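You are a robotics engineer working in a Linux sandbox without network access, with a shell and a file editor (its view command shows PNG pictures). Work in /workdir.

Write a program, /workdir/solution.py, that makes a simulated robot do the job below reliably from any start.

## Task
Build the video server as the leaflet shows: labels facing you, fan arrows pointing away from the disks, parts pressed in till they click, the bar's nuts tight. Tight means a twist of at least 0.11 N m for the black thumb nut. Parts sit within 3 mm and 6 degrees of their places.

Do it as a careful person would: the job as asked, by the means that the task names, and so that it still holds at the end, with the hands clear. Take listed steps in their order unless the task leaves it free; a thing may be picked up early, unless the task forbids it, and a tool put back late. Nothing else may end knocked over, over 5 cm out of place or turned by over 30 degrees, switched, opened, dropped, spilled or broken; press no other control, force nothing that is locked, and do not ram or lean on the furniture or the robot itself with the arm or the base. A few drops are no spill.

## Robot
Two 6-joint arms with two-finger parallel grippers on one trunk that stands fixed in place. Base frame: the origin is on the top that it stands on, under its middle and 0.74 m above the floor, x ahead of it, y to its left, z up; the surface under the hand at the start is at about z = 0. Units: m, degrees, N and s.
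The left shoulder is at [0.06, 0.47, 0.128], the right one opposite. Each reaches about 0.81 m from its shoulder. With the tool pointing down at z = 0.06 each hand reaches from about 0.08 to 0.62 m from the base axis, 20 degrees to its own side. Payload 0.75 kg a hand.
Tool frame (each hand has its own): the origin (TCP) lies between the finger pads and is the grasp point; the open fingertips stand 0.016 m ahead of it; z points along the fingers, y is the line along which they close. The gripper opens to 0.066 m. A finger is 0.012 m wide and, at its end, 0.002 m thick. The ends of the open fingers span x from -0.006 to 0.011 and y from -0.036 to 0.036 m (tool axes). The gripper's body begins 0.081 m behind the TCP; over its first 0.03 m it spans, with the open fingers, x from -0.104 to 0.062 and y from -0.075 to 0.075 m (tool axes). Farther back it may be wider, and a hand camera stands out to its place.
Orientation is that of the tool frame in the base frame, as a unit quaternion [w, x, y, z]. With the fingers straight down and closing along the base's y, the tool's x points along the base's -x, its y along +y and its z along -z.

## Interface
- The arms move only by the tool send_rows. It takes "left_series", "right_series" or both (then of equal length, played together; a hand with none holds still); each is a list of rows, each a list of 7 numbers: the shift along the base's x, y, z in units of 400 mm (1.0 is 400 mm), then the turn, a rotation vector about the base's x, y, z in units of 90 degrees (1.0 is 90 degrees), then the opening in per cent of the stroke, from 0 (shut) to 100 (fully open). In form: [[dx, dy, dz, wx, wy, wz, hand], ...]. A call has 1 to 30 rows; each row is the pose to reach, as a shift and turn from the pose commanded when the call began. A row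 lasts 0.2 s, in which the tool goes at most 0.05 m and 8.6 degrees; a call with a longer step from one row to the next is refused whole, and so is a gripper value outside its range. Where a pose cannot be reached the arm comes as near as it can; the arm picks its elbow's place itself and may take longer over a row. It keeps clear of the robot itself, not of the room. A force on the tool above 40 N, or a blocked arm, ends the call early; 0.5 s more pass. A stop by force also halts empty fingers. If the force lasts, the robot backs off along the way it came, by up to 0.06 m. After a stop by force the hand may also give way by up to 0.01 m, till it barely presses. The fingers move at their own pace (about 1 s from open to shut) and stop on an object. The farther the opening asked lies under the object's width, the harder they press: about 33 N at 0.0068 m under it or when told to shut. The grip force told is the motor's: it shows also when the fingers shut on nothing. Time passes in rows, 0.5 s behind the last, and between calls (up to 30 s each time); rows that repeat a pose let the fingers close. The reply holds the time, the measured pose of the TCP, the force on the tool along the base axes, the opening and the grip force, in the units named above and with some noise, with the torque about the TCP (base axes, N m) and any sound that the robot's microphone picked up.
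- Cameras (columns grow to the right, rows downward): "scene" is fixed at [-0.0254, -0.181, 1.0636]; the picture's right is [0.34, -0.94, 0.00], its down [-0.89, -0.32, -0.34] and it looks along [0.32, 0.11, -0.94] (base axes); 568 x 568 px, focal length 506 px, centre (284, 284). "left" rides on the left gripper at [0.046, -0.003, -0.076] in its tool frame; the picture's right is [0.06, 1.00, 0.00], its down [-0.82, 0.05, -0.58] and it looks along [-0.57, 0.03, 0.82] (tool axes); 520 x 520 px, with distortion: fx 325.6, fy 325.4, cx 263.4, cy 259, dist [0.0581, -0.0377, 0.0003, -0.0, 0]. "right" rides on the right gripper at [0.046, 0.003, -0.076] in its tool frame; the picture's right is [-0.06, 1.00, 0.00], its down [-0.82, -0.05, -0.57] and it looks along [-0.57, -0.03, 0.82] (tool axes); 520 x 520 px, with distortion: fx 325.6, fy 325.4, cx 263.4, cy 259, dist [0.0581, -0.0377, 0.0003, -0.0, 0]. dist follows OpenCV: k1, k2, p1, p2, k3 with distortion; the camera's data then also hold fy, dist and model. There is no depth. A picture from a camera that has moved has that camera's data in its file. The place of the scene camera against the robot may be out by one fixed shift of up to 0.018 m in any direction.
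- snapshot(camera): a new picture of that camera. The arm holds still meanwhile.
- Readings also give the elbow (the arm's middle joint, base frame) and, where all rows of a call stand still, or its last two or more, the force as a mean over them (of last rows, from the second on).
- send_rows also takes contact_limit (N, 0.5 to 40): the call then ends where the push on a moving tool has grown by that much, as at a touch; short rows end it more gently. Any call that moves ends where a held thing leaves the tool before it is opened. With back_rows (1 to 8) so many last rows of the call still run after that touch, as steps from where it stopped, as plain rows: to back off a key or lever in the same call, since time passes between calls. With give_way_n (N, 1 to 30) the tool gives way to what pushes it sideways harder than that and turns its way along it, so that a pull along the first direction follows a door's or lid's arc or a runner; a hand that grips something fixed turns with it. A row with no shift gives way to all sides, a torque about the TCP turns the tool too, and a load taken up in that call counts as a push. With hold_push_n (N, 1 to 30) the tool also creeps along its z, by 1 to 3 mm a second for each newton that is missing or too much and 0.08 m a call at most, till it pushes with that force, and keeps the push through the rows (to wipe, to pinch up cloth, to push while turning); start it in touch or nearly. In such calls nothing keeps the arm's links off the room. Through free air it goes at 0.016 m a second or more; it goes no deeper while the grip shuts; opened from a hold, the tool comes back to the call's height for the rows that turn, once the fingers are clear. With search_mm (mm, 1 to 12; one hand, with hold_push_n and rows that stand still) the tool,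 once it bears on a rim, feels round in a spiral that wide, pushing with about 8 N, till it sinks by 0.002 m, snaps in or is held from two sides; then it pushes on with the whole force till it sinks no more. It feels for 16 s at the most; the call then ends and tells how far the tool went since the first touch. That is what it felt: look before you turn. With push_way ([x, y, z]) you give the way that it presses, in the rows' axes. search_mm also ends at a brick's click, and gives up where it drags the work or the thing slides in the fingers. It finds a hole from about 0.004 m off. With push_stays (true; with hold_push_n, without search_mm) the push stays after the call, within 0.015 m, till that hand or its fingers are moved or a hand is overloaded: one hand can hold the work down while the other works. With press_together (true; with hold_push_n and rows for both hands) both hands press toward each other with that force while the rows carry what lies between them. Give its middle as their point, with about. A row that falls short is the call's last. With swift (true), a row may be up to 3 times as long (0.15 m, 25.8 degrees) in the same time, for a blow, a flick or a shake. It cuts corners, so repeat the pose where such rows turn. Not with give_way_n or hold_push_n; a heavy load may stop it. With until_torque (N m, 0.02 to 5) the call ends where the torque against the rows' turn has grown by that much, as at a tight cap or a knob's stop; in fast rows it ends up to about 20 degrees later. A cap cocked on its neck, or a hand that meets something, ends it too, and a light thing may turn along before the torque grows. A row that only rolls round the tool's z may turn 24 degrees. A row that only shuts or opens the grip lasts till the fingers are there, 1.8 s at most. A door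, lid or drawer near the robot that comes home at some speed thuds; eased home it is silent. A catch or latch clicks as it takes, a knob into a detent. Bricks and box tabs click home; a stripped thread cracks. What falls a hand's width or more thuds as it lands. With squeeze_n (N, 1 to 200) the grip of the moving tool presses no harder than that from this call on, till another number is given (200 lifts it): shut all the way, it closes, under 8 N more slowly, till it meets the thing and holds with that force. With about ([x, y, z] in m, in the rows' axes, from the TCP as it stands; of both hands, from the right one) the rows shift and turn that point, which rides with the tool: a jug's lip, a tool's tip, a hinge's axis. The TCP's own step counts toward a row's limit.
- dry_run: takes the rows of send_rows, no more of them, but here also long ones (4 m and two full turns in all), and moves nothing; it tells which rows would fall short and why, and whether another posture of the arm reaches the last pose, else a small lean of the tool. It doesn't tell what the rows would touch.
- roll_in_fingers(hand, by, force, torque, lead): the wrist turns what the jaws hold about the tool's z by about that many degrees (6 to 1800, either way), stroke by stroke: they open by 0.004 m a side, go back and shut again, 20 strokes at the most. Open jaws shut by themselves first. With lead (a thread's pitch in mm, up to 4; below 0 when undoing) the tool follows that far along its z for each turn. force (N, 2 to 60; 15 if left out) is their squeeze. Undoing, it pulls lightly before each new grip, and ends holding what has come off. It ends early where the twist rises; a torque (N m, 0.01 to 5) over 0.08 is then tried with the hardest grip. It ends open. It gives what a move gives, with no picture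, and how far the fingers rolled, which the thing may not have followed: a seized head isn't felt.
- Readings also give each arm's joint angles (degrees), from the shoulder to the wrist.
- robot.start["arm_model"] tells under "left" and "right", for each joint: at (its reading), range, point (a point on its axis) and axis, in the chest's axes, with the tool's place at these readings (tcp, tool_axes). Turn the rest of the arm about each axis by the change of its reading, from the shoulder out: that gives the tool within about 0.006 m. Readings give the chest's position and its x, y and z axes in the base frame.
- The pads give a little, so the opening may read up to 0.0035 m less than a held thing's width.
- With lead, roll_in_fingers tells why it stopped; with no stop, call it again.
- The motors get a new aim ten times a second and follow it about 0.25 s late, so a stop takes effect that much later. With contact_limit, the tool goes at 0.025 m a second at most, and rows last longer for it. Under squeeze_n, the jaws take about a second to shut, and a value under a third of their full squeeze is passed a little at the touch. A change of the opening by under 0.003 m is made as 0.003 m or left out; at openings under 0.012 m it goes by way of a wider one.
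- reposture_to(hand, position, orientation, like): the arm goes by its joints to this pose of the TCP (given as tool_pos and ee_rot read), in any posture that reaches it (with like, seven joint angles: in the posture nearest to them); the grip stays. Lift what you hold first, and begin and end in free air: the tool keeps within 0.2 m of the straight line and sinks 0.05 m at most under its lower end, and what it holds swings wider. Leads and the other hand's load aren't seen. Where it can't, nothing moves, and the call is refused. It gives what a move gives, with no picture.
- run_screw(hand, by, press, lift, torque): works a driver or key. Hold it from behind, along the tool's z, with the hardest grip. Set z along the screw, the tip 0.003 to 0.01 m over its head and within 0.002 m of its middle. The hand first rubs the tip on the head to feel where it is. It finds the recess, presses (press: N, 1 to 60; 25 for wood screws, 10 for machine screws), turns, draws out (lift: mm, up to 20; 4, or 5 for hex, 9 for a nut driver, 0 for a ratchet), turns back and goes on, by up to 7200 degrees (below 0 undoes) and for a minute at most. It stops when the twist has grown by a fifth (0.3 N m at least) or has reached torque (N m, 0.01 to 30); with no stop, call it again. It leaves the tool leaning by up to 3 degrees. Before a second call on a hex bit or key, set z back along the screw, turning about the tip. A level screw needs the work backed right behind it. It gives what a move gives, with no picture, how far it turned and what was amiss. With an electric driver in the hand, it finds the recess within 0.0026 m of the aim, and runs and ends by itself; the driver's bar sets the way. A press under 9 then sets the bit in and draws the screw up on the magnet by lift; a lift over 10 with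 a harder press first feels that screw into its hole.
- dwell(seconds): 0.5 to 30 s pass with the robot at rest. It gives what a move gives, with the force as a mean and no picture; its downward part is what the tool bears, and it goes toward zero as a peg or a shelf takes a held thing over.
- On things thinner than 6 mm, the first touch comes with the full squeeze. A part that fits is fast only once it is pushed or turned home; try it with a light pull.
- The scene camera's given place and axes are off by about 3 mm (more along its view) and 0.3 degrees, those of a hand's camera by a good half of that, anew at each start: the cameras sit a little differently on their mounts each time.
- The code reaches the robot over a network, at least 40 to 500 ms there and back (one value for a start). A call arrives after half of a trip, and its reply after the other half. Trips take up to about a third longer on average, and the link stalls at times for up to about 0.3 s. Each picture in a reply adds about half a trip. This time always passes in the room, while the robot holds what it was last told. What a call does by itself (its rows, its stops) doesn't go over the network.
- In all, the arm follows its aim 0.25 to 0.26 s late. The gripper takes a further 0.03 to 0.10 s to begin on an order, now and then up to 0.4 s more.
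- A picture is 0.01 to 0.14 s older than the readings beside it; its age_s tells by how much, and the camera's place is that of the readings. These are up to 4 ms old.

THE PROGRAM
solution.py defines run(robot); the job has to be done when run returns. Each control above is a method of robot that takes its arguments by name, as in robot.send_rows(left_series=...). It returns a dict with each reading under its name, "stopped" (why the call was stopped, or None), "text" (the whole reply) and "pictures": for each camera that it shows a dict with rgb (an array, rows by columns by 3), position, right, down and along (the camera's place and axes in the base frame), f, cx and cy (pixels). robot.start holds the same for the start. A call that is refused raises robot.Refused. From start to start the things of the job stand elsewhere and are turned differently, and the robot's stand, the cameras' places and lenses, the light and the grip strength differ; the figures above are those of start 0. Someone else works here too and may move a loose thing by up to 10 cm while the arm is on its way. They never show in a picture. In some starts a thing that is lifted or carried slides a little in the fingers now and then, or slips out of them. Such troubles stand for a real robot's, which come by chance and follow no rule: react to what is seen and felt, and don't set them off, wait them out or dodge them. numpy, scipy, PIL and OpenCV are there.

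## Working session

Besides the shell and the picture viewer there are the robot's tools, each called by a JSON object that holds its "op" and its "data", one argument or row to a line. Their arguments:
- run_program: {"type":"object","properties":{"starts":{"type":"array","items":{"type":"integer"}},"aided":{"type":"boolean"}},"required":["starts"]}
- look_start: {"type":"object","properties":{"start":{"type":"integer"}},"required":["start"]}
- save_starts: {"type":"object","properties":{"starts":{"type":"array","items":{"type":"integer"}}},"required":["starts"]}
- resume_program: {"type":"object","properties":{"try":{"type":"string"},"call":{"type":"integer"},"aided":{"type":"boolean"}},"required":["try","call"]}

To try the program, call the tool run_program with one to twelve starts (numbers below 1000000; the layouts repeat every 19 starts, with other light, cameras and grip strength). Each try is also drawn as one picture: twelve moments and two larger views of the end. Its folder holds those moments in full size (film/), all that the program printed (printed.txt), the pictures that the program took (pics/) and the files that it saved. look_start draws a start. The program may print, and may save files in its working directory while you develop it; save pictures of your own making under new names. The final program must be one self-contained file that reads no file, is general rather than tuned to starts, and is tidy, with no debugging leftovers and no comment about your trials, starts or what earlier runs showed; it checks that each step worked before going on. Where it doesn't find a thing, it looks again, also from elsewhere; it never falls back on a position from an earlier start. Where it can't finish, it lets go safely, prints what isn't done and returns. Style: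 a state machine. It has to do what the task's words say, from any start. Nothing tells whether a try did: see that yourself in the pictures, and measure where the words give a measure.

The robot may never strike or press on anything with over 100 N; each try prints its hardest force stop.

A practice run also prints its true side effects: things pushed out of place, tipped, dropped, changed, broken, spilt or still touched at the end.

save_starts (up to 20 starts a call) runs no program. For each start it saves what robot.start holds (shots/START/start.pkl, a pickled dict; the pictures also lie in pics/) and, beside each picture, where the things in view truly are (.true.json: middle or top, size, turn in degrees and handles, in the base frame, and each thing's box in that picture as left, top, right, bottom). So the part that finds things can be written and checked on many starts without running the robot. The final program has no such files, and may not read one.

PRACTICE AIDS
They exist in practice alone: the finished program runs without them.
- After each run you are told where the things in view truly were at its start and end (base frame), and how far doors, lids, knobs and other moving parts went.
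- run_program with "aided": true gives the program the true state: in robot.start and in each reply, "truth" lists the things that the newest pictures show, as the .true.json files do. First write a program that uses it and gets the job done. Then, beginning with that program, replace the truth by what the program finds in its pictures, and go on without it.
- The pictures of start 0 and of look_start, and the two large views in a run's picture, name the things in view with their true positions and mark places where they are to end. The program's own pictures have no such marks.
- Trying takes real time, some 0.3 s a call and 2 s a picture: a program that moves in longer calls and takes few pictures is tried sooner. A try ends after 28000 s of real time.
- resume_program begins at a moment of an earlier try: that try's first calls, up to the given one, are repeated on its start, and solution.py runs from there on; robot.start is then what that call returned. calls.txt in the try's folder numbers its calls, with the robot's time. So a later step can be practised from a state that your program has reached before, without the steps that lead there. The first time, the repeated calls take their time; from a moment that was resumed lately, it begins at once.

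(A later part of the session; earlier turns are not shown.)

```bash
cd /workdir; cat src/h_kinds.py src/j_planning.py
```

```text
# ----------------------------------------------------------------------------
# The sorts of part: how they rest, are gripped and go in
# ----------------------------------------------------------------------------

SAME = (np.eye(4),)
HALF_TURNS = (np.eye(4), rz(180))
BRICK_TURNS = (np.eye(4), rz(180), rx(180), ry(180))
SQUARE_TURNS = tuple(flip @ ry(angle) for flip in HALF_TURNS for angle in range(0, 360, 90))
ROUND_TURNS = tuple(rz(angle) for angle in range(0, 360, 15))
FACES = (Z, -Z, X, -X, Y, -Y)

Hold = collections.namedtuple("Hold", "axis width point outward span aside depth", defaults=(Z, 30, 3.0, 6.0))
Hold.__doc__ = """Grips that close along an axis, from within span of the outward direction. The point
lies that far aside of the tool's axis and that deep between the fingers."""
Fitting = collections.namedtuple("Fitting", "entry end force lean")
Fitting.__doc__ = """Heights over the seat at which a part meets the rim and comes to rest, the force
that clicks it in, and how far the hand may lean meanwhile."""


def upright(up):
    """The least turn that brings this direction of a part to the top."""
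    return rx(180) if up[2] < -0.999 else turn(unit(np.cross(up, Z)) * deg(np.arccos(min(up[2], 1))))


class Kind:
    """Turns that are alike leave a part as it is; twins differ only by its marks. Ups are
    its sides that can be on top as it rests."""

    def __init__(self, name, shape, colour, holds, fitting, ups=(Z,), alike=SAME, twins=SAME, racks=(),
                 weight=0.3, least_share=0.38):
        self.name, self.shape, self.colour, self.fitting = name, shape, colour, fitting
        self.least_share = least_share
        self.ups, self.alike, self.twins = ups, np.array(alike), np.array(twins)
        self.racks, self.weight = racks, weight
        self.skin = skin([solid for solid in shape.solids if solid not in shape.marks], 5)
        self.size = shape.high - shape.low
        self.bulky = self.size.max() > 50 and min(hold.width for hold in holds) > 10
        self.tops = np.array([same[:3, :3] @ up for same in alike for up in ups or [Z]])
        grips, widths = [], []
        for hold in holds:
            for axis in (hold.axis, -hold.axis):
                frame = shift(*hold.point)
                frame[:3, :3] = np.c_[np.cross(hold.outward, axis), axis, -hold.outward]
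                for angle in np.arange(-hold.span, hold.span + 1, 5 if hold.span < 50 else 7.5):
                    grips.append(frame @ ry(angle) @ shift(-hold.aside, 0, hold.depth - TIP[2]))
                    widths.append(hold.width)
        self.grips, self.widths = np.array(grips), np.array(widths)

    def outlines(self):
        """Attitudes at rest that differ in outline."""
        kept, same = [], np.array([a @ b for a in self.alike for b in self.twins])
        for attitude in (yaw @ upright(up) for up in self.ups for yaw in ROUND_TURNS):
            if not kept or np.abs(np.array(kept)[:, None] - attitude @ same).max((2, 3)).min() > 0.05:
                kept.append(attitude)
        return kept


def disk_kind(name):
    return Kind(name + " disk", DISKS[name], DISK_COLOURS[name], [Hold(X, 15, (0, 0, 30))], Fitting(32.3, 0, 32, 25),
                (), twins=HALF_TURNS, racks=[shift(*rack, 46.3) for rack in DISK_RACKS], weight=2.0)


HEAT_SINK = Kind("heat sink", SINK, (95, 92, 88), [Hold(X, 40, (0, 0, 6))], Fitting(4.4, 0, 0, 20),
                 alike=HALF_TURNS, weight=0.8, least_share=0.55)
PUSH_PIN = Kind("push pin", PIN, WHITE,
                [Hold(Y, 13, (0, 0, 5.5), span=180, aside=3.8, depth=2.6), Hold(Z, 21, (0, 0, 0), X, 15, 3.8, 4)],
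                Fitting(9, 0, 18, 55), (X, -Z), ROUND_TURNS,
                racks=[shift(*stand, STAND_TOP + 1.5) for stand in PIN_STANDS], weight=0, least_share=0.72)
MEMORY_MODULE = Kind("memory module", MEMORY, LEAF, [Hold(X, 4, (0, 0, 5))], Fitting(17.1, 0, 18, 20),
                     (), twins=HALF_TURNS, racks=[shift(*rack, 23) for rack in MEMORY_RACKS], weight=0.1)
POWER_CARD = Kind("camera power card", CARD, PURPLE, [Hold(X, 1.6, (0, 0, 12))], Fitting(17.1, 0, 20, 20),
                  (), twins=HALF_TURNS, racks=[shift(*CARD_RACK, 34)])
POWER_MODULE = Kind("power module", POWER, ORANGE,
                    [Hold(X, 26, 10 * side * Z, side * Z, 90) for side in (1, -1)]
                    + [Hold(Z, 46, 4 * face + 8 * end, unit(face + end), 60) for face in (X, -X) for end in (Y, -Y)],
                    Fitting(10.1, 0, 18, 50), FACES, twins=BRICK_TURNS, weight=1.2, least_share=0.6)
CASE_FAN = Kind("case fan", FAN, BLACK,
                [Hold(Y, 25, 18 * side, side, 45) for side in FACES[:4]]
                + [Hold(np.cross(Y, side), 60, 4 * face + 12 * side, unit(face + side), 52.5)
                   for face in (Y, -Y) for side in FACES[:4]],
                Fitting(15.1, 0, 22, 50), FACES, twins=SQUARE_TURNS, weight=0.5, least_share=0.55)
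CLAMP_BAR = Kind("disk clamp bar", BAR, (170, 170, 160), [Hold(Y, 18, (0, 0, 4), span=20)], Fitting(14.1, 0, 0, 20),
                 alike=BRICK_TURNS, racks=[shift(*BAR_RACK, 20)])
THUMB_NUT = Kind("thumb nut", NUT, BLACK, [Hold(Y, 19.5, (0, 0, 4.5), span=45, aside=0.5)], Fitting(8.4, 4.6, 0, 1),
                 (Z, X), [flip @ yaw for flip in (np.eye(4), rx(180)) for yaw in ROUND_TURNS],
                 weight=0, least_share=0.72)

# The leaflet's steps: each part and its seat in the chassis.
STEPS = [(HEAT_SINK, shift(CPU_X, PCB_Y, 34.7)),
         *((PUSH_PIN, shift(CPU_X, PCB_Y + side * PIN_SPAN, 29.8)) for side in (-1, 1)),
         *((MEMORY_MODULE, shift(x, PCB_Y, PCB + 15)) for x in MEMORY_XS),
         (POWER_CARD, shift(CARD_X, PCB_Y, PCB + 26)),
         (POWER_MODULE, shift(POWER_X, PCB_Y, PCB + 23)),
         *((CASE_FAN, shift(x, FAN_Y, FLOOR + 30)) for x in FAN_XS[::-1]),
         *((disk_kind(name), shift(x, DISK_Y, PCB + 38)) for name, x in zip(DISK_COLOURS, DISK_XS)),
         (CLAMP_BAR, shift(0, DISK_Y, POST_TOP + 3)),
         *((THUMB_NUT, shift(side * STUD_X, DISK_Y, 105.3)) for side in (-1, 1))]


class Part(Body):
    """A part that has been found. Its carrier is the tray if it is in a rack, and the
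    chassis if it is in its seat. The evidence speaks for each of its twin poses."""

    def __init__(self, kind, pose, carrier=None):
        super().__init__(kind.shape, pose)
        self.kind, self.carrier, self.in_hand, self.built = kind, carrier, None, False
        self.share, self.evidence, self.failures = 0.0, np.zeros(len(kind.twins)), 0

    def likely_poses(self):
        return self.pose @ self.kind.twins[self.evidence > self.evidence.max() - 8]


# ----------------------------------------------------------------------------
# What is known to be on the table
# ----------------------------------------------------------------------------

class World:
    """The kit, its surroundings and the parts found so far, in the kit's frame."""

    def __init__(self):
        self.chassis, self.tray, self.table = (Body(shape, np.eye(4)) for shape in (CHASSIS, TRAY, TABLE_TOP))
        self.kit = [self.chassis, self.tray]
        self.leaflet, self.walls = Body(LEAFLET, LEAFLET_PLACE), Body(WALLS, WALLS_PLACE)
        self.stand = Body(STAND, shift(-310, 5, 0))
        self.unsurveyed, self.clutter = [Body(UNSURVEYED, np.eye(4))], None
        self.parts, self.reliefs = [], {}

    def fixtures(self):
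        return [self.chassis, self.tray, self.table, self.leaflet, self.walls, self.stand]

    def bodies(self):
        return self.fixtures() + self.parts

    def loose(self, kind):
        return [part for part in self.parts if part.kind is kind and not part.built]

    def move(self, carrier, pose):
        motion = pose @ inv(carrier.pose)
        for body in [carrier, *(part for part in self.parts if part.carrier is carrier)]:
            body.pose = motion @ body.pose

    def relief(self, *without, cloths=True):
        loose = [body for body in self.parts + self.unsurveyed if body not in without]
        return self.kept_relief(loose, self.kept_relief(self.fixtures(), self.clutter if cloths else None))

    def kept_relief(self, bodies, ground=None):
        key = ground, *((body.shape, body.pose.tobytes()) for body in bodies)
        self.reliefs[key] = self.reliefs.pop(key, None) or Relief(bodies, ground)
        if len(self.reliefs) > 5:
            del self.reliefs[next(iter(self.reliefs))]
        return self.reliefs[key]

    def floor(self, points):
        """The height of the table or the tray under some points."""
        x, y, _ = np.moveaxis(apply(inv(self.tray.pose), points), -1, 0)
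        return BOARD_TOP * ((x > BOARD_X[0]) & (x < BOARD_X[1]) & (y > BOARD_Y[0]) & (y < BOARD_Y[1]))

    def settled(self, kind, pose):
        """The pose in which a part rests near this one: flat, or leaning on the tray's edge."""
        up = kind.tops[(kind.tops @ pose[2, :3]).argmax()]
        flat = placed(upright(pose[:3, :3] @ up) @ pose, pose[:3, 3] * [1, 1, 0])
        points = apply(flat, kind.skin)
        lowest = points[:, 2].min()
        sole = points[points[:, 2] < lowest + 0.1]
        floor = self.floor(sole)
        if np.ptp(floor) == 0 or kind.size.max() < 30:
            return shift(z=np.median(floor) - lowest) @ flat
        slopes = np.stack(np.meshgrid(*[np.linspace(-0.36, 0.36, 37)] * 2), -1).reshape(-1, 2)
        heights = (floor - slopes @ (sole[:, :2] - flat[:2, 3]).T).max(1)
        best = (heights + 0.1 * norm(slopes, axis=1)).argmin()
        tilt = inv(upright(unit(np.r_[-slopes[best], 1])))
        return placed(tilt @ flat, flat[:3, 3] + Z * (heights[best] - lowest / tilt[2, 2]))


# ----------------------------------------------------------------------------
# Planning grips, and resting places between them
# ----------------------------------------------------------------------------

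Transfer = collections.namedtuple("Transfer", "arm grip width start target role openings cost")
WIND = 158.0


def free_spots(world, relief, arms, part):
    """A few places on the table or the tray with room for a part, handy for the arms."""
    grid = np.stack(np.meshgrid(np.arange(-240, 300, 20.0), np.arange(-480, 400, 20.0), [0.0]), -1).reshape(-1, 3)
    grid[:, 2] = world.floor(grid)
    circle = spin(2, np.arange(0, 360, 20.0))[:, :, 0]
    disc = grid[:, None] + np.vstack([circle * (part.kind.size.max() / 2 + 4) * k for k in (0.3, 0.65, 1)])
    flat = (relief.height(disc[..., 0], disc[..., 1], 3) == grid[:, 2:]) & (world.floor(disc) == grid[:, 2:])
    grid = grid[flat.all(1)]
    ring = grid[:, None] + np.vstack([circle * radius for radius in (60, 110)])
    crowding = np.minimum(relief.height(ring[..., 0], ring[..., 1], 4), 100).mean(1)
    spots = []
    for arm in arms:
        reach = norm((grid - apply(arm.calibration.base, arm.chain.shoulder))[:, :2], axis=1)
        chosen = []
        for spot in grid[np.argsort(np.abs(reach - 380) + 3 * crowding + 0.1 * norm(grid - part.pose[:3, 3], axis=1))]:
            if len(chosen) < 4 and all(norm(spot - other) > 70 for other in chosen):
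                chosen.append(spot)
        spots += chosen
    return spots


class Planner:
    """Rates every grip of each arm at each pose of a part: where it is, in its seat and at
    rest on free spots. Clearance is checked only along the best chain of transfers."""

    REGRASP, GOOD_ENOUGH, UNCHECKED = 6.0, 16.0, 1.0
    FITS = ((8.0, ROOMY, 0.0), (8.0, TIGHT, 1.5), (4.5, TIGHT, 5.0), (4.5, BARE, 14.0))

    def __init__(self, world, arms, part, seat, first_stops):
        self.world, self.arms, self.part, self.kind, self.first_stops = world, arms, part, part.kind, first_stops
        self.relief = world.relief(part)
        self.grips, self.widths = self.kind.grips, self.kind.widths
        self.holder = next((arm for arm in arms if arm.load is part), None)
        if self.holder:
            self.grips = np.concatenate([self.grips, [inv(part.in_hand)]])
            self.widths = np.append(self.widths, self.holder.width + 1)
        self.poses, self.roles = np.zeros((0, 4, 4)), np.zeros(0, str)
        self.costs, self.checked = np.zeros((0, len(arms), len(self.grips)), np.float32), set()
        self.add(part.pose @ self.kind.alike, "start", 70)
        self.add(seat @ self.kind.alike, "seat", self.kind.fitting.lean, seat[:3, 2])

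    def add(self, poses, role, lean, up=Z):
        upward = np.einsum("nj,gjk->ngk", up @ poses[:, :3, :3], self.grips[:, :3, :3])
        tilt, slope = deg(np.arccos(np.clip(-upward[..., 2], -1, 1))), deg(np.arcsin(np.abs(upward[..., 1]).clip(0, 1)))
        n, g = np.nonzero((tilt < lean + 0.5) & (slope < 22))
        tools = poses[n] @ self.grips[g]
        awkward = (1 + (role == "seat")) * (tilt[n, g] / 30) ** 2 + (slope[n, g] / 10) ** 2 + 0.5 * (self.widths[g] > 55)
        costs = np.full((len(poses), *self.costs.shape[1:]), np.inf, np.float32)
        for k, arm in enumerate(self.arms):
            q = arm.joints(np.array([tools, shift(z=self.kind.fitting.entry + 30) @ tools]))
            slack, bend = arm.slack(q).min(0), q[0, :, 2] - Chain.CRANK
            twist = q[0, :, 5] * arm.chain.sign + WIND * (role == "seat" and self.kind is THUMB_NUT)
            strain = np.maximum(55 - bend, 0) ** 2 / 100 + np.maximum(10 - slack, 0) / 4 + np.abs(twist) / 400
            costs[n, k, g] = np.where(slack > 1, strain + awkward + self.UNCHECKED, np.inf)
        self.poses, self.costs = np.concatenate([self.poses, poses]), np.concatenate([self.costs, costs])
        self.roles = np.append(self.roles, [role] * len(poses))

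    def room(self, tools, width):
        """How wide the fingers can open at these poses of the hand, and what the lack of room costs."""
        openings, costs = np.full(len(tools), width + 4.5), np.full(len(tools), np.inf)
        for room, ease, cost in self.FITS:
            ids = np.flatnonzero(costs == np.inf)
            for opening in (min(width + room, STROKE), width):
                ids = ids[self.relief.admits(tools[ids], opening, ease)]
            openings[ids], costs[ids] = width + room, cost
        return openings, costs

    def check(self, node, k):
        """Adds the cost of tight places to the grips at one pose."""
        self.checked.add((node, k))
        costs = self.costs[node, k]
        for width in set(self.widths[np.isfinite(costs)]):
            ids = np.flatnonzero(np.isfinite(costs) & (self.widths == width))
            costs[ids] += self.room(self.poses[node] @ self.grips[ids], width)[1] - self.UNCHECKED

    def chain(self):
        """The cheapest transfers, as (from, arm, grip, to), with their cost."""
        arrive = np.where(self.roles == "seat", 0, np.inf).astype(np.float32)
        between = (self.roles == "rack") | (self.roles == "spot")
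        for _ in range(3):
            holding = (self.costs + arrive[:, None, None]).min(0)
            arrive = np.where(between, (self.costs + holding).min((1, 2)) + self.REGRASP, arrive)
        onward = np.where(np.isin(self.roles, self.first_stops), arrive, np.inf)
        leave, transfers, total = np.where(self.roles[:, None, None] == "start", self.costs, np.inf), [], np.inf
        if self.holder:
            leave[:] = np.inf
            leave[0, self.arms.index(self.holder), -1] = 0
        while not transfers or between[transfers[-1][3]]:
            costs = leave + (self.costs + onward[:, None, None]).min(0)
            node, k, g = np.unravel_index(costs.argmin(), costs.shape)
            if costs[node, k, g] == np.inf:
                break
            total = total if transfers else costs[node, k, g]
            transfers.append((node, k, g, (self.costs[:, k, g] + onward).argmin()))
            leave[:], onward = np.inf, arrive
            leave[transfers[-1][3]] = self.costs[transfers[-1][3]]
        return transfers, total

    def solve(self):
        for _ in range(400):
            transfers, cost = self.chain()
            unchecked = {(node, k) for start, k, _, end in transfers for node in (start, end)} - self.checked
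            if not unchecked:
                return transfers, cost
            for node, k in unchecked:
                self.check(node, k)
        return [], np.inf

    def rests(self):
        """Poses in which the part can be put down: in an empty rack, or on a free spot."""
        others = [part.pose[:3, 3] for part in self.world.parts if part is not self.part]
        racks = [rack for rack in (self.world.tray.pose @ rack for rack in self.kind.racks)
                 if all(norm(rack[:3, 3] - other) > 20 for other in others)]
        self.add(np.array([rack @ same for rack in racks for same in self.kind.alike]).reshape(-1, 4, 4), "rack", 56)
        attitudes = [yaw @ upright(up) for up in self.kind.ups for yaw in ROUND_TURNS]
        heights = [-apply(attitude, self.kind.shape.corners)[:, 2].min() for attitude in attitudes]
        self.add(np.array([placed(attitude, spot + height * Z)
                           for spot in free_spots(self.world, self.relief, self.arms, self.part)
                           for attitude, height in zip(attitudes, heights)]).reshape(-1, 4, 4), "spot", 56)

    def first_transfer(self):
        transfers, cost = self.solve()
        if cost > self.GOOD_ENOUGH:
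            self.rests()
            transfers, cost = self.solve()
        if transfers:
            start, k, g, end = transfers[0]
            grip, width, poses = self.grips[g], self.widths[g], self.poses[[start, end]]
            return Transfer(self.arms[k], grip, width, *poses, self.roles[end], self.room(poses @ grip, width)[0], cost)
```

```bash
cd /workdir; cat src/i_finding.py
```

```text
# ----------------------------------------------------------------------------
# Finding the parts in pictures
# ----------------------------------------------------------------------------

PITCH, CLOSE_BY = 2.0, 230.0
CELLS = np.mgrid[-340:440:PITCH, -660:520:PITCH, :1][..., 0].transpose(1, 2, 0).astype(np.float32)
TONES = np.array([[1 / 3, 1 / 3, 1 / 3], [1.4, -1.4, 0], [0.7, 0.7, -1.4]], np.float32)
Lead = collections.namedtuple("Lead", "promise kind point distance", defaults=(190,))


def tone(colours):
    """Brightness and hue of colours, on a scale where light adds."""
    return np.log(np.asarray(colours, np.float32) + 6) @ TONES.T


def blurred(values, weights, size):
    """The weighted mean round each cell, and the weight that went into it."""
    def box_blur(image):
        return cv2.blur(cv2.blur(image.astype(np.float32), (size, size)), (size, size))
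    total = box_blur(weights)
    if values.ndim > weights.ndim:
        weights, total = weights[..., None], total[..., None]
    return box_blur(values * weights) / (total + 1e-3), total


def peaks_of(image, size, least):
    return np.argwhere((image == cv2.dilate(image, np.ones((size, size)))) & (image > least))


class Ground:
    """The bare table and tray as a picture shows them, seen from above and freed from the light."""

    def __init__(self, view, world):
        self.view, eye = view, view.pose[:3, 3]
        reach, rough = np.clip(2.1 * eye[2], 330, 520), CELLS[::6, ::6]
        i, j = np.nonzero(view.inside(view.project(rough)) & (norm(rough - eye, axis=2) < reach))
        self.window = np.s_[6 * i.min(initial=60):6 * i.max(initial=61), 6 * j.min(initial=90):6 * j.max(initial=91)]
        self.points = points = CELLS[self.window].copy()
        points[..., 2] = world.floor(points)
        pixels = view.project(points)
        shown = view.inside(pixels, 3) & (norm(points - eye, axis=2) < reach)
        shown[shown] = view.sees(view.scene(), points[shown], 0.06)
        colours = tone(view.colours(pixels, 1.0))
        self.shown, self.change = np.zeros_like(shown), np.zeros_like(colours, np.float16)
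        self.brightness, change = colours[..., 0].copy(), colours - self.bare()
        for level in (0, BOARD_TOP):
            mask = cv2.erode((shown & (points[..., 2] == level)).astype(np.uint8), np.ones((3, 3))) > 0
            usual = mask & (norm(change[..., 1:], axis=2) < 0.45)
            if usual.sum() < 100:
                continue
            light = typical = np.median(change[usual], axis=0)
            for scatter in (0.3, 0.2):
                weights = mask * np.exp(-0.5 * ((change - light) ** 2).sum(2) / scatter ** 2)
                light = typical + blurred(change - typical, weights, 35)[0]
            self.shown |= mask
            self.change[mask] = (change - light)[mask]

    def bare(self):
        return np.where(self.points[..., 2:] > 0, tone(BOARD), tone(TABLE))

    def patches(self, kind):
        """The patches that have this sort's colour and about its size: how clearly, and where."""
        way = tone(kind.colour) - self.bare()
        along = (self.change * way).sum(2) / (way * way).sum(2)
        aside = norm(self.change - np.clip(along, 0, 1.6)[..., None] * way, axis=2)
        likeness = np.clip(along, 0, 1) * np.exp(-0.5 * (aside / (0.2 + 0.3 * norm(way, axis=2))) ** 2)
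        size = int(np.sort(kind.size)[1] / PITCH / 3) * 2 + 1
        (inner, seen), (outer, _) = blurred(likeness, self.shown, size), blurred(likeness, self.shown, 3 * size)
        contrast = (inner - outer) * np.minimum(2 * seen, 1)
        return [(contrast[tuple(spot)], self, likeness, spot) for spot in peaks_of(contrast, 2 * size + 1, 0.13)]

    def outline_guesses(self, kind, likeness, spot):
        """How well the sort's outline covers a patch, and the poses in which it does best."""
        point, reach = self.points[tuple(spot)], int(0.3 * kind.size.max() / PITCH) + 2
        half = int(0.8 * kind.size.max() / PITCH) + 6
        shown, coloured = (cv2.getRectSubPix(np.pad(image.astype(np.float32), 1), (2 * (half + reach) + 1,) * 2,
                                             (spot[1] + 1.0, spot[0] + 1.0))
                           for image in (self.shown, likeness * self.shown))
        guesses = []
        for attitude in kind.outlines:
            corners = apply(attitude, kind.shape.corners)
            pose = placed(attitude, point - Z * corners[:, 2].min())
            corners = self.view.on_level(self.view.project(corners + pose[:3, 3]), point[2])[:, :2] - point[:2]
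            middle = (corners.min(0) + corners.max(0)) / 2
            inside = np.zeros((2 * half + 1,) * 2, np.uint8)
            for solid in np.split(np.rint(8 * ((corners - middle) / PITCH + half)).astype(np.int32), kind.shape.starts[1:]):
                cv2.fillConvexPoly(inside, cv2.convexHull(solid[:, ::-1]), 1, shift=3)
            rim = cv2.dilate(inside, np.ones((7, 7))) - inside
            (filled, area), (spilt, border) = ([cv2.matchTemplate(image, mask.astype(np.float32), cv2.TM_CCORR)
                                                for image in (coloured, shown)] for mask in (inside, rim))
            score = filled / (0.75 * area + 0.25 * inside.sum() + 1) - spilt / (border + 1)
            best = np.unravel_index(score.argmax(), score.shape)
            guesses.append((score[best], shift(*(np.array(best) - reach) * PITCH - middle) @ pose))
        guesses.sort(key=lambda guess: -guess[0])
        poses = [pose for score, pose in guesses if score > guesses[0][0] - 0.3]
        sides = [int(np.abs(pose[2, :3]).argmax()) for pose in poses]
        order = np.argsort([sides[:k].count(side) for k, side in enumerate(sides)], kind="stable")
        return guesses[0][0], self.view, [poses[k] for k in order]

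    def fin_guesses(self):
        """Poses of the heat sink, which has the tray's colour: a dark hole with stripes beside it."""
        ring = np.pad(np.zeros((3, 3), np.uint8), 1, constant_values=1)
        depth = (cv2.erode(self.brightness, ring) - self.brightness) * self.shown
        yaws, across = np.arange(0, 360, 3.0), np.arange(-19.5, 20)
        fins = np.stack(np.meshgrid(across, PIN_SPAN + np.linspace(-15, 15, 5), [20.5]), -1)[:, :, 0]
        fins = np.einsum("yij,abj->yabi", spin(2, yaws), fins)
        for spot in sorted(map(tuple, peaks_of(depth, 5, 0.2)), key=lambda spot: -depth[spot])[:6]:
            hole = self.view.on_level(self.view.project(self.points[spot]), self.points[spot][2] + 7.5)
            pixels = self.view.project(hole + fins)
            slopes = np.diff(tone(self.view.colours(pixels, 0.6))[..., 0]) * self.view.inside(pixels)[..., 1:]
            stripes = np.abs(np.clip(slopes, -0.2, 0.2).mean(1) @ np.exp(2j * np.pi * across[1:] / FIN_PITCH)) / 4
            yield stripes.max(), self.view, [shift(*hole) @ rz(yaws[stripes.argmax()]) @ shift(0, PIN_SPAN, 6.5)]


class Strangers:
    """The cells at which a picture shows something of a strange hue, such as a cloth."""

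    def __init__(self, ground):
        self.view, self.window, self.shown = ground.view, ground.window, ground.shown
        self.strange = ground.shown & (norm(ground.change[..., 1:], axis=2) > 0.5)


def clutter(all_strangers, parts):
    """A relief of the things that belong neither to the kit nor to its parts."""
    votes = np.zeros(CELLS.shape[:2])
    for seen in all_strangers:
        seen.strange[seen.strange] = seen.view.sees(parts, CELLS[seen.window][seen.strange])
        votes[seen.window] += seen.shown * np.where(seen.strange, 1, -1)
    mask = cv2.morphologyEx((votes > 0).astype(np.uint8), cv2.MORPH_CLOSE, np.ones((5, 5)))
    mask = cv2.morphologyEx(mask, cv2.MORPH_OPEN, np.ones((11, 11)))
    heights = np.minimum(0.8 * PITCH * cv2.distanceTransform(mask, cv2.DIST_L2, 3), 40) + BOARD_TOP * mask
    heights, relief = np.kron(heights, np.ones((int(PITCH),) * 2)), Relief([])
    i, j = (CELLS[0, 0, :2] - Relief.LOW).astype(int)
    relief.heights[i:i + heights.shape[0], j:j + heights.shape[1]] = heights
    return relief


def best_views(views, part, count=3):
    """The views that show most of a part."""
    points = apply(part.pose, part.kind.skin[::max(1, len(part.kind.skin) // 60)])

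    def worth(view):
        pixels = view.project(points)
        if not view.inside(pixels).any():
            return 0
        seen = view.sees([body for body in view.scene() if body is not part], points, 2).mean()
        return seen ** 2 * cv2.contourArea(cv2.convexHull(pixels.astype(np.float32))) ** 0.5

    rated = sorted(((worth(view), k) for k, view in enumerate(views)), reverse=True)
    return [views[k] for value, k in rated[:count] if value > 0.45 * rated[0][0]]


def hue_agreement(part, views):
    """How well the pictures agree with the colours of the part's top, from 0 to 1."""
    points, misses = apply(part.pose, 0.9 * part.kind.skin), []
    points = points[points[:, 2] > np.interp(0.75, (0, 1), (points[:, 2].min(), points[:, 2].max()))]
    for view in views:
        pixels = view.project(points[::max(1, len(points) // 60)])
        _, hit, expected = view.cast(view.scene([part]), view.slopes(pixels))
        shown = view.inside(pixels) & (hit == 0)
        if shown.any():
            seen, hue = tone(view.colours(pixels[shown], 1.0))[:, 1:], tone(expected[shown])[:, 1:]
            strength = np.clip((seen * hue).sum(1) / ((hue * hue).sum(1) + 1e-6), 0.5, 1.3)
            misses += list(norm(seen - strength[:, None] * hue, axis=1))
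    return 1 / (1 + (np.median(misses) / (0.6 + 0.15 * norm(tone(part.kind.colour)[1:]))) ** 4) if misses else 0


def rate(part, fit, views):
    """How surely a fit shows the part. Chance fits come more easily from afar."""
    far = all(norm(view.pose[:3, 3] - part.pose[:3, 3]) > CLOSE_BY for view in views)
    return fit.share * min(fit.count / 16, 1) * hue_agreement(part, views) * (0.84 if far else 1)


def fit_part(part, views, world, *doubts):
    """Lays a resting part on its edges, trying each doubt: how far it may be off, in mm."""
    start, results = part.pose if part.carrier else world.settled(part.kind, part.pose), []
    for doubt in doubts:
        tilt = 0.5 + (np.abs(start[2, :3]).max() < 0.999) * (1 + doubt / 3)
        prior = spread(doubt, doubt, 0.2 + tilt / 2, tilt, tilt, min(10, deg(1.6 * doubt / part.kind.size.max())))
        part.pose = start
        prior = {world.tray: spread(0.3, 0.4, 0.3, 0.4, 0.4, 0.3),
                 world.chassis: spread(0.5, 0.5, 3, 2, 2, 1)}.get(part.carrier, prior)
        fit = align(views, [part], start[:3, 3], prior)
        results.append((rate(part, fit, views), part.pose))
    part.share, part.pose = max(results, key=lambda result: result[0])
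    return part.share


def read_marks(part, view):
    """Adds what a view shows of the part's marks, and turns the part to its likeliest twin pose."""
    twins = part.kind.twins
    poses = part.pose @ twins
    for k, part.pose in enumerate(poses if len(twins) > 1 else ()):
        edges = Edges(view, view.scene([part]), [part], part.pose[:3, 3], reach=1.5, marks_only=True)
        if edges.count:
            part.evidence[k] += edges.weight @ (edges.likeness.max(1) - 0.5)
    best = part.evidence.argmax()
    part.pose = poses[best]
    part.evidence = part.evidence[[np.abs(twins - twins[best] @ twin).sum((1, 2)).argmin() for twin in twins]]


def find_leaflet(world, views):
    """Lays the leaflet, which leans behind the kit, on its edges."""
    leaflet, results = world.leaflet, []
    points = apply(LEAFLET_PLACE, LEAFLET.points[LEAFLET.points[:, 2] < 120])
    views = sorted(views, key=lambda view: -view.inside(view.project(points)).sum())[:6]
    for y in range(-40, 41, 20):
        leaflet.pose = shift(y=y) @ LEAFLET_PLACE
        fit = align(views, [leaflet], leaflet.pose[:3, 3], spread(7, 8, 0.1, 0.1, 2, 1.2), finest=1.8)
        results.append((fit.share, leaflet.pose))
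    leaflet.pose = max(results, key=lambda result: result[0])[1]


class Finder:
    """Searches pictures for the parts that are missing, and tells where to look next."""

    def __init__(self, world):
        self.world, self.views, self.strangers = world, [], []
        self.leads, self.visited, self.fruitless = [], [], 0
        self.coverage = np.zeros(CELLS.shape[:2], np.float32)

    def missing(self):
        wanted = collections.Counter(kind for kind, _ in STEPS)
        return wanted - collections.Counter(part.kind for part in self.world.parts)

    def search(self, views):
        self.views = self.views[-20:] + views
        self.fruitless += 1
        for kind in self.missing():
            self.keep(self.in_racks(kind))
        grounds = [Ground(view, self.world) for view in views]
        for ground in grounds:
            distance = norm(ground.points - ground.view.pose[:3, 3], axis=2)
            self.coverage[ground.window] += ground.shown * (250 / distance) ** 3
            self.strangers.append(Strangers(ground))
        for kind, count in sorted(self.missing().items(), key=lambda item: -item[0].size.prod()):
            if kind.ups:
                self.keep(self.on_ground(kind, grounds, count))
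        self.world.clutter = clutter(self.strangers, self.world.parts)

    def keep(self, parts):
        for part in sorted(parts, key=lambda part: -part.share):
            if part.kind not in self.missing() or not self.has_room(part):
                continue
            if part.share > part.kind.least_share:
                self.world.parts.append(part)
                self.fruitless = 0
                for view in self.views:
                    view.scenery.append(part)
            else:
                self.leads.append(Lead(part.share / part.kind.least_share, part.kind, part.pose[:3, 3]))

    def has_room(self, part):
        if part.carrier:
            return all(norm(part.pose[:3, 3] - other.pose[:3, 3]) > 20 for other in self.world.parts)
        points = apply(part.pose, 0.85 * part.kind.skin)
        heights = self.world.relief(cloths=False).height(points[:, 0], points[:, 1])
        return np.mean(heights > BOARD_TOP + 3) < 0.04

    def confirm(self, part):
        views = best_views(self.views, part, 6)
        if views and part.share > 0.5 * part.kind.least_share:
            for view in views:
                read_marks(part, view)
            fit_part(part, views[:3], self.world, 1, 2.5)
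        return part

    def in_racks(self, kind):
        for rack in kind.racks:
            part = Part(kind, self.world.tray.pose @ rack, self.world.tray)
            fit_part(part, best_views(self.views, part, 2), self.world, 0)
            yield self.confirm(part)

    def sightings(self, kind, grounds, most):
        if kind is HEAT_SINK:
            return [guess for ground in grounds for guess in ground.fin_guesses()]
        patches = sorted((patch for ground in grounds for patch in ground.patches(kind)), key=lambda patch: -patch[0])
        points, sightings = [], []
        for _, ground, likeness, spot in patches:
            point = ground.points[tuple(spot)]
            if (len(points) < most and ground.view.sees(self.world.parts, point[None])[0]
                    and sum(norm(point - other) < 0.7 * kind.size.max() for other in points) < 2):
                points.append(point)
                sightings.append(ground.outline_guesses(kind, likeness, spot))
        return sightings

    def on_ground(self, kind, grounds, count):
        """Fits the sort to the best sightings, and to the very best in many attitudes."""
        most, sure, parts = 4 + int(len(grounds) * count / 3), [], []
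        doubts = [1.3] if kind is HEAT_SINK else [2 + kind.size.max() / 25, 12][:1 + (kind is CASE_FAN)]
        for score, view, poses in sorted(self.sightings(kind, grounds, most + 6), key=lambda sighting: -sighting[0]):
            if len(parts) < most and score > 0.2 and view.sees(sure, poses[0][None, :3, 3], 0)[0]:
                guesses = [guess for guess in (Part(kind, pose) for pose in poses) if self.has_room(guess)]
                guesses = guesses[:18 if len(parts) - len(sure) < 2 else 4]
                if not guesses:
                    continue
                shown = best_views(self.views, guesses[0], 2) or [view]
                for guess in guesses:
                    if fit_part(guess, shown, self.world, *doubts) > kind.least_share + 0.1:
                        break
                best = self.confirm(max(guesses, key=lambda guess: guess.share))
                parts.append(best)
                sure += [best] * int(best.share > kind.least_share + 0.03)
                self.leads.append(Lead(1.3 * score * (best not in sure), kind, poses[0][:3, 3]))
                if len(sure) == count:
                    break
        return parts

    def revisit(self, view, wanted):
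        """Fits a part and its neighbours to a close view. Those that are gone are forgotten."""
        for part in [part for part in self.world.parts if not part.built]:
            points = apply(part.pose, part.kind.skin[::max(1, len(part.kind.skin) // 60)])
            shown = view.sees([body for body in view.scene() if body is not part], points, 2).mean()
            if part is wanted or (shown > 0.8 and not part.carrier
                                  and norm(part.pose[:3, 3] - wanted.pose[:3, 3]) < 110):
                before = part.pose
                if fit_part(part, [view], self.world, 1, 2 + part.kind.size.max() / 25) > 0.8 * part.kind.least_share:
                    read_marks(part, view)
                else:
                    part.pose = before
                    if part.carrier is not self.world.chassis:
                        self.forget(part)
                        view.scenery.remove(part)

    def forget(self, part):
        """Gives up on where a part was, and on all pictures that may show it there."""
        self.world.parts.remove(part)
        self.views, self.visited, self.fruitless = [], [], 0
        self.leads = [Lead(2, part.kind, part.pose[:3, 3] * [1, 1, 0], 270)]
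        self.coverage += 1
        self.coverage[norm(CELLS - self.leads[0].point, axis=2) < 140] = 0

    def next_place(self, arms):
        """The best lead that has not been followed up, in turns with what has been seen least."""
        leads = [lead for lead in self.leads if lead.kind in self.missing() and lead.promise > 0.55
                 and all(norm(np.r_[lead.point[:2], lead.distance] - place) > 25 for place in self.visited)]
        if leads and len(self.visited) % 3 < 2:
            _, _, point, distance = max(leads, key=lambda lead: lead.promise)
        else:
            reach = np.min([norm((CELLS - apply(arm.calibration.base, arm.chain.shoulder))[..., :2], axis=2)
                            for arm in arms], 0)
            ahead = apply(inv(self.world.stand.pose), CELLS)
            free = self.world.relief().height(CELLS[..., 0], CELLS[..., 1]) <= BOARD_TOP
            unseen = np.exp(-self.coverage) * free * (reach < 640) * (ahead[..., 0] > 20) * (np.abs(ahead[..., 1]) < 540)
            point = CELLS.reshape(-1, 3)[cv2.GaussianBlur(unseen.astype(np.float32), (0, 0), 14).argmax()]
            self.coverage[norm(CELLS - point, axis=2) < 50] += 1
            distance = 190
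        self.visited.append(np.r_[point[:2], distance])
        return point, distance
```

```bash
cd /workdir; cat src/c_models.py; cat dev/t_job.py dev/devjob.py
```

```text
# ----------------------------------------------------------------------------
# The kit. Its frame lies on the table under the middle of the chassis, x away
# from the robot and y toward the disks. A part's frame lies in its middle, with
# the kit's axes when the part is built in.
# ----------------------------------------------------------------------------

TABLE, BOARD, STEEL, WHITE = (58, 80, 100), (132, 130, 122), (128, 128, 126), (190, 185, 172)
BLACK, SOOT, GREEN, ORANGE = (34, 32, 33), (12, 12, 12), (26, 76, 36), (170, 80, 28)
LEAF, GOLD = (40, 110, 55), (110, 85, 30)
PURPLE, METAL, HOLDER = (90, 45, 125), (158, 155, 146), (125, 124, 120)
DISK_COLOURS = {"red": (150, 38, 36), "yellow": (185, 140, 22), "green": (40, 125, 58), "blue": (32, 68, 135)}
UNKNOWN = (np.nan,) * 3

BOARD_X, BOARD_Y, BOARD_TOP, FLOOR, PCB = (-130, 170), (-380, 380), 8.0, 15.8, 17.7
MAINBOARD, BACKPLANE = ((-96, 95), (-146, -34)), ((-72, 72), (30, 138))
PCB_Y, CPU_X, PIN_SPAN, FIN_PITCH = -90.0, -64.2, 36.0, 4.33
MEMORY_XS, CARD_X, POWER_X = (-16.0, 12.0), 42.0, 78.0
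FAN_XS, FAN_Y = (-42.0, 42.0), -6.0
DISK_XS, DISK_Y = (-54.0, -18.0, 18.0, 54.0), 84.0
STUD_X, POST_TOP, STUD_TOP = 84.1, 93.6, 107.7
PIN_STANDS, STAND_TOP = ((135.3, -290.3), (135.3, -340.3)), 17.7
MEMORY_RACKS, CARD_RACK, BAR_RACK = ((-55, -305), (-13, -305)), (32, -310), (10, 205)
DISK_RACKS = ((-50, 305), (-5, 305), (40, 305), (85, 305))


def channels(x, y, length, width, depth, zs, wall, colour):
    """Two facing U's that take the ends of a flat part; the length is over their backs."""
    solids = []
    for end in (-1, 1):
        back = y + end * length / 2
        solids.append(box(around(x, width), sorted((back, back - end * wall)), zs, colour))
        solids += [box(around(x + side * (width - wall) / 2, wall),
                       sorted((back - end * wall, back - end * depth)), zs, colour) for side in (-1, 1)]
    return solids


def chassis_shape():
    solids = [box((-100.5, 100.5), (148.4, 155.2), (BOARD_TOP, 78.1), BLACK),
              box((-100, 100), (-151, -148), (BOARD_TOP, 68.3), (105, 110, 105)),
              box(*MAINBOARD, (FLOOR, PCB), GREEN), box(*BACKPLANE, (FLOOR, PCB), GREEN),
              box(around(CPU_X, 27.8), around(PCB_Y, 27.8), (PCB, 20.9), (150, 135, 112))]
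    solids += walls(around(CPU_X, 44.8), around(PCB_Y, 44.8), (PCB, 25.3), 1.5, WHITE)
    plain = [box((-100, 100), (-150, 150), (BOARD_TOP, FLOOR), STEEL)]
    for side in (-1, 1):
        socket, stud = (CPU_X, PCB_Y + side * PIN_SPAN), (side * STUD_X, DISK_Y)
        solids += [rod(socket, 9.5, (PCB, 25.6), WHITE), rod(socket, 4.1, (25.6, 25.65), SOOT),
                   rod(stud, 4.9, (POST_TOP, STUD_TOP), (160, 145, 110)),
                   rod(stud, 10.4, (POST_TOP - 0.1, POST_TOP), METAL),
                   box(around(side * 98.4, 2), (-148, 150), (BOARD_TOP, 27.9), STEEL)]
        plain.append(rod(stud, 8.9, (FLOOR, POST_TOP - 0.1), (90, 110, 95)))
    for x, length in (*((x, 68) for x in MEMORY_XS), (CARD_X, 92)):
        solids.append(box(around(x, 8.1), around(PCB_Y, length), (PCB, 24), BLACK))
        solids += channels(x, PCB_Y, length + 5.8, 7.3, 6, (PCB, 34.8), 2, WHITE)
    solids += walls(around(POWER_X, 32.5), around(PCB_Y, 97.5), (PCB, 27.8), 3, BLACK)
    for x in FAN_XS:
        solids += walls(around(x, 65.9), around(FAN_Y, 30.8), (FLOOR, 30.9), 2.6, BLACK)
    for x in DISK_XS:
        solids += [box(around(x, 10.5), (DISK_Y - 39, DISK_Y - 6), (PCB, 23), BLACK),
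                   box(around(x, 9.5), (DISK_Y + 0.4, DISK_Y + 40), (PCB, 22.6), BLACK)]
        solids += channels(x, DISK_Y, 106, 20.7, 12.8, (PCB, 56), 2.6, BLACK)
    return Shape(solids, 3.0, plain)


def tray_shape():
    """The board that the kit lies on, with its racks."""
    solids = [box(BOARD_X, BOARD_Y, (0, BOARD_TOP), BOARD)]
    for x, y, length in ((-100.2, -205, 27.4), (-100.2, 205, 22.3), (-80.2, -305.2, 37.6), (-80.2, 305.1, 32.4)):
        solids.append(box(around(x, 10.6), around(y, length), (BOARD_TOP, 8.1), (175, 172, 160)))
    for stand in PIN_STANDS:
        solids += [rod(stand, 12.4, (BOARD_TOP, STAND_TOP), HOLDER),
                   rod(stand, 4.6, (STAND_TOP, STAND_TOP + 0.05), (60, 60, 58))]
    plain = [box(around(BAR_RACK[0] + side * 60, 5), around(BAR_RACK[1], 26), (BOARD_TOP, 17), HOLDER)
             for side in (-1, 1)]
    for rack in MEMORY_RACKS:
        plain += channels(*rack, 74, 7, 6, (BOARD_TOP, 25), 2, HOLDER)
    plain += channels(*CARD_RACK, 98, 7, 6, (BOARD_TOP, 28), 2, HOLDER)
    for rack in DISK_RACKS:
        plain += channels(*rack, 106, 21, 12, (BOARD_TOP, 30), 2.5, HOLDER)
    return Shape(solids, 3.0, plain)


def disk_shape(colour):
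    return Shape([box((-7.5, 7.5), (-50, 50), (-32, 38), colour)], plain=[box((-2, 2), (4, 38), (-38, -32), BLACK)],
                 marks=[box((-7.55, -7.5), (-31, 31), (-7.7, 32.2), (170, 168, 165)),
                        box((-5.7, 5.7), (-44, -27.8), (38, 38.05), WHITE)])


def memory_shape():
    solids = [box((-0.8, 0.8), (-34, 34), (-11, 15), LEAF), box((-0.8, 0.8), (-34, 34), (-15, -11), GOLD)]
    solids += [box((-2, 2), around(y * 15.5, 9.8), (-4.1, 5.1), BLACK) for y in (-1.5, -0.5, 0.5, 1.5)]
    return Shape(solids, 1.5, marks=[box((-0.85, -0.8), (-29.5, 0.6), (5.3, 14.2), WHITE)])


def card_shape():
    solids = [box((-0.8, 0.8), (-46, 46), (-21, 26), PURPLE), box((-0.8, 0.8), (-46, 46), (-26, -21), GOLD)]
    solids += [box((-5, 5), around(side * 27, 13.8), (-1.2, 11.2), (165, 130, 40)) for side in (-1, 1)]
    solids += [box((-2, 2), around(y * 23.8, 10), (-15.7, -6.6), BLACK) for y in (-1.5, -0.5, 0.5, 1.5)]
    return Shape(solids, 1.5, marks=[box((-0.85, -0.8), (-42, -15), (15, 24), WHITE)])


def power_shape():
    slats = [box((-9, 9), around(y, 2), (23, 23.05), BLACK) for y in range(-38, 39, 4)]
    return Shape([box((-13, 13), (-46, 46), (-23, 23), ORANGE)], plain=[slat for slat in slats if slat not in slats[2::4]],
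                 marks=[*slats[2::4], box((-13.05, -13), (-33, 33), (-2, 18.4), WHITE)])


def fan_shape():
    return Shape([box((-30, 30), (-12.5, 12.5), (-30, 30), (42, 40, 40)),
                  rod((0, 0), 55, (-12.55, 12.55), (19, 19, 19), axis=1)], 1.5,
                 marks=[prism([(-11.2, -1), (0, -11.2), (11.2, -1)], (30, 30.05), WHITE),
                        box((-4.5, 4.5), (-1, 10), (30, 30.05), WHITE),
                        rod((0, 0), 21.8, (-12.6, -12.5), (185, 185, 182), axis=1)])


def sink_shape():
    base, lug = -8.0, -6.5
    solids = [box((-20, 20), (-20, 20), (-14, base), METAL)]
    solids += [box(around((k - 4.5) * FIN_PITCH, 1.3), (-20, 20), (base, 14), (175, 172, 165)) for k in range(10)]
    for side in (-1, 1):
        solids += [box((-9.3, 9.3), sorted((side * 20, side * 43)), (lug - 3, lug), METAL),
                   rod((0, side * PIN_SPAN), 4.2, (lug, lug + 0.05), (45, 42, 38))]
    return Shape(solids, 1.5, [box((-19, 19), (-18.5, 18.5), (base, 6), (65, 62, 58))])


def bar_shape():
    solids = [box((-93, 93), (-9, 9), (-3, 3), (170, 170, 160))]
    solids += [rod((side * STUD_X, 0), 5.9, (3, 3.05), (70, 70, 66)) for side in (-1, 1)]
    return Shape(solids)


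CHASSIS, TRAY = chassis_shape(), tray_shape()
TABLE_TOP = Shape([], plain=[box((-420, 420), (-700, 700), (-20, 0), TABLE)])
DISKS = {name: disk_shape(colour) for name, colour in DISK_COLOURS.items()}
MEMORY, CARD, POWER, FAN, SINK, BAR = (
    memory_shape(), card_shape(), power_shape(), fan_shape(), sink_shape(), bar_shape())
PIN = Shape([rod((0, 0), 13, (-1.5, 10.5), WHITE), rod((0, 0), 4, (-10.5, -1.5), WHITE)], 1.2)
NUT = Shape([rod((0, 0), 19.7, (-6, 6), (42, 40, 40)), rod((0, 0), 5.5, (-6.05, 6.05), SOOT)])
LEAFLET = Shape([prism([(0, 0), (144, 263), (147, 261), (4, 0)], (-212, 212), (175, 165, 150), axis=1)], 3.0,
                [box((4, 175), (-212, 212), (0, 3), UNKNOWN)])
LEAFLET_PLACE = shift(200, 10, 0)
UNSURVEYED = Shape([], plain=[box((-480, 540), (-720, 720), (0, 95), UNKNOWN),
                              prism([(165, 0), (325, 300), (540, 300), (540, 0)], (-270, 290), UNKNOWN, axis=1)])
WALLS = Shape([], plain=[box((0, 160), (-100, 1400), (0, 500), UNKNOWN), box((-900, 0), (-160, 0), (0, 500), UNKNOWN)])
WALLS_PLACE = shift(385, -585, 0)

# The robot's own mounts, in its base frame.
STAND = Shape([], plain=[rod((0, 0), 100, (0, 110), UNKNOWN), rod((-10, 0), 55, (0, 500), UNKNOWN),
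                         *(solid for y in (-470, 470) for solid in (
                             rod((60, y), 215, (0, 15), UNKNOWN), rod((60, y), 140, (0, 170), UNKNOWN)))])


# ----------------------------------------------------------------------------
# The hand, in the tool frame
# ----------------------------------------------------------------------------

STROKE, TIP = 66.0, np.array([3.8, 0.0, 16.0])
FINGER_SECTIONS = ((16, -0.9, 8.5, -0.1, 0.5), (-20, -14.1, 20.4, 3.6, 18), (-40, -22, 27, 5.5, 24),
                   (-52, -25, 30, 6, 25), (-78, -22, 25, 6, 25))


def finger_solids(width, colour, grown=0.0):
    solids = []
    for side in (-1, 1):
        rings = [[(x, side * (width / 2 + y), z) for x, y in
                  ((low - grown, inner - grown), (high + grown, inner - grown),
                   (high + grown, outer + grown), (low - grown, outer + grown))]
                 for z, low, high, inner, outer in FINGER_SECTIONS]
        solids += [Solid(a, b, colour) for a, b in zip(rings, rings[1:])]
    return solids


@functools.lru_cache(32)
def finger_mask(width):
    """The fingers as something that hides what lies behind them."""
    return Shape([], plain=finger_solids(width, UNKNOWN, grown=0.5))


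def fingertip_shape(width):
    """The fingers with edges to fit at their ends."""
    ends = finger_solids(width, BLACK)[::len(FINGER_SECTIONS) - 1]
    return Shape(ends, 1.0, finger_solids(width + 1, UNKNOWN)[1:len(FINGER_SECTIONS) - 1]
                 + finger_solids(width + 1, UNKNOWN)[len(FINGER_SECTIONS):])


HAND_BODY = [box((-21, 25), (-76, 76), (-101, -76), BLACK), box((25, 62), (-13, 13), (-95, -74), BLACK),
             box((-40, 14), (-25, 25), (-140, -88), BLACK), box((-42, 40), (-35, 35), (-215, -135), BLACK),
             prism([(-110, -97), (-92, -97), (-40, -118), (-40, -136), (-78, -141), (-120, -122)],
                   (-25, 25), BLACK, axis=1)]
BACKDROP = Body(Shape([], plain=[box((-400, 400), (-400, 400), (60, 70), (170, 180, 185))]), np.eye(4))


exec(open('/workdir/dev/harness.py').read()); exec(open('/workdir/dev/devjob.py').read())
_T=[0.]
_read=Arm.read
def _read2(self,reply):
    _read(self,reply); _T[0]=reply.get('time_s',0)
    if reply.get('stopped') or reply.get('heard') or 'short' in reply.get('text',''): print('      !',str(reply.get('stopped'))[:90],'|',reply.get('heard'),'|',[l[:120] for l in extra(reply) if 'short' in l])
    for l in extra(reply):
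        if 'felt' in l or 'sank' in l or 'search' in l: print('      ?',l[:160])
Arm.read=_read2
instrument(Job,lambda j:_T[0])
_rv=Finder.revisit
def _rv2(self,view,part):
    _rv(self,view,part); cv2.imwrite('o%04d_see.jpg'%JOB[0].robot.n,overlay(view,view.scene([part]),[part]+self.world.kit,label='%d %s'%(JOB[0].robot.n,part.kind.name)),[1,85])
Finder.revisit=_rv2
_fl=Arm.find_load
def _fl2(self,view,*a):
    r=_fl(self,view,*a); part=self.load; cv2.imwrite('o%04d_load.jpg'%JOB[0].robot.n,overlay(view,view.scene([part]),[part]+self.world.kit,label='%d %s'%(JOB[0].robot.n,part.kind.name)),[1,85]); return r
Arm.find_load=_fl2
JOB=[]
@guarded
def run(robot):
    job=Job(robot); JOB.append(job)
    if 'UPTO' in globals(): job.steps=job.steps[:UPTO]
    t0=time.process_time()
    try: job.run()
    finally:
        msg='left %d setbacks %d cpu %.0f rss %.0f'%(len(job.steps),job.setbacks,time.process_time()-t0,rss()); print('END',msg); _print(msg)
"""Logging round the Job."""
import resource
def instrument(job_class,clock,pictures=True):
    STATES='survey choose search examine plan approach grasp carry set_down insert press screw release check recover give_up finish'.split()
    def wrap_state(name):
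        f=getattr(job_class,name)
        def g(self):
            c=time.process_time()
            try: return f(self)
            finally:
                a=self.arm; p=self.part; txt=''
                if name in('survey','search'): txt='missing '+str({k.name:n for k,n in self.finder.missing().items()})+(' at %s'%self.finder.visited[-1][:2] if self.finder.visited else '')
                if name=='survey': txt+='\n'+'\n'.join('      %s %s up %s share %.2f ev %s'%(q.kind.name,q.pose[:3,3].round(1),q.pose[2,:3].round(2),q.share,q.evidence.round()) for q in self.world.parts)
                if name in('examine','approach') and p: txt='%s %s up %s share %.2f ev %s'%(p.kind.name,p.pose[:3,3].round(1),p.pose[2,:3].round(2),p.share,p.evidence.round())
                T=self.transfer
                if name=='plan' and T: q=T.arm.joints(np.array([T.start@T.grip,T.target@T.grip])); txt='%s %s w%.0f ->%s %s cost %.1f tilt %.0f/%.0f q %s'%(p.kind.name,T.arm.side,T.width,T.role,T.target[:3,3].round(),T.cost,*(deg(np.arccos(-(P@T.grip)[2,2]*.999999)) for P in (T.start,T.target)),q.round().astype(int).tolist())
                if name=='grasp': txt='width %.1f'%a.width+(' miss %s'%step_between(p.pose@T.grip,a.pose).round(1))
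                if name=='carry' and a.load: txt='share %.2f in hand %s ev %s'%(p.share,step_between(inv(T.grip),p.in_hand).round(1),p.evidence.round())
                if name in('insert','press','set_down') and a.load: txt='height %.1f miss %s clicked %s F %s'%(self.height(),step_between(self.tool_at(self.height()),a.pose).round(1),a.clicked,a.reply.get(a.side+'_ft_force'))
                if name!='choose': print('%4d %6.1f cpu %4.1f %s %-8s %s'%(getattr(self.robot,'n',0),clock(self),time.process_time()-c,a.side[0],name,txt))
        g.__name__=name; setattr(job_class,name,g)
    for n in STATES: wrap_state(n)
    track=Arm.track
    def tracked(self,view,carrier):
        P=carrier.pose; track(self,view,carrier); s=step_between(P,carrier.pose)
        if norm(s)>1e-3: print('      moved','chassis' if carrier is self.world.chassis else 'tray',s[[0,1,5]].round(1))
    Arm.track=tracked
def rss(): return resource.getrusage(resource.RUSAGE_SELF).ru_maxrss/1024
```

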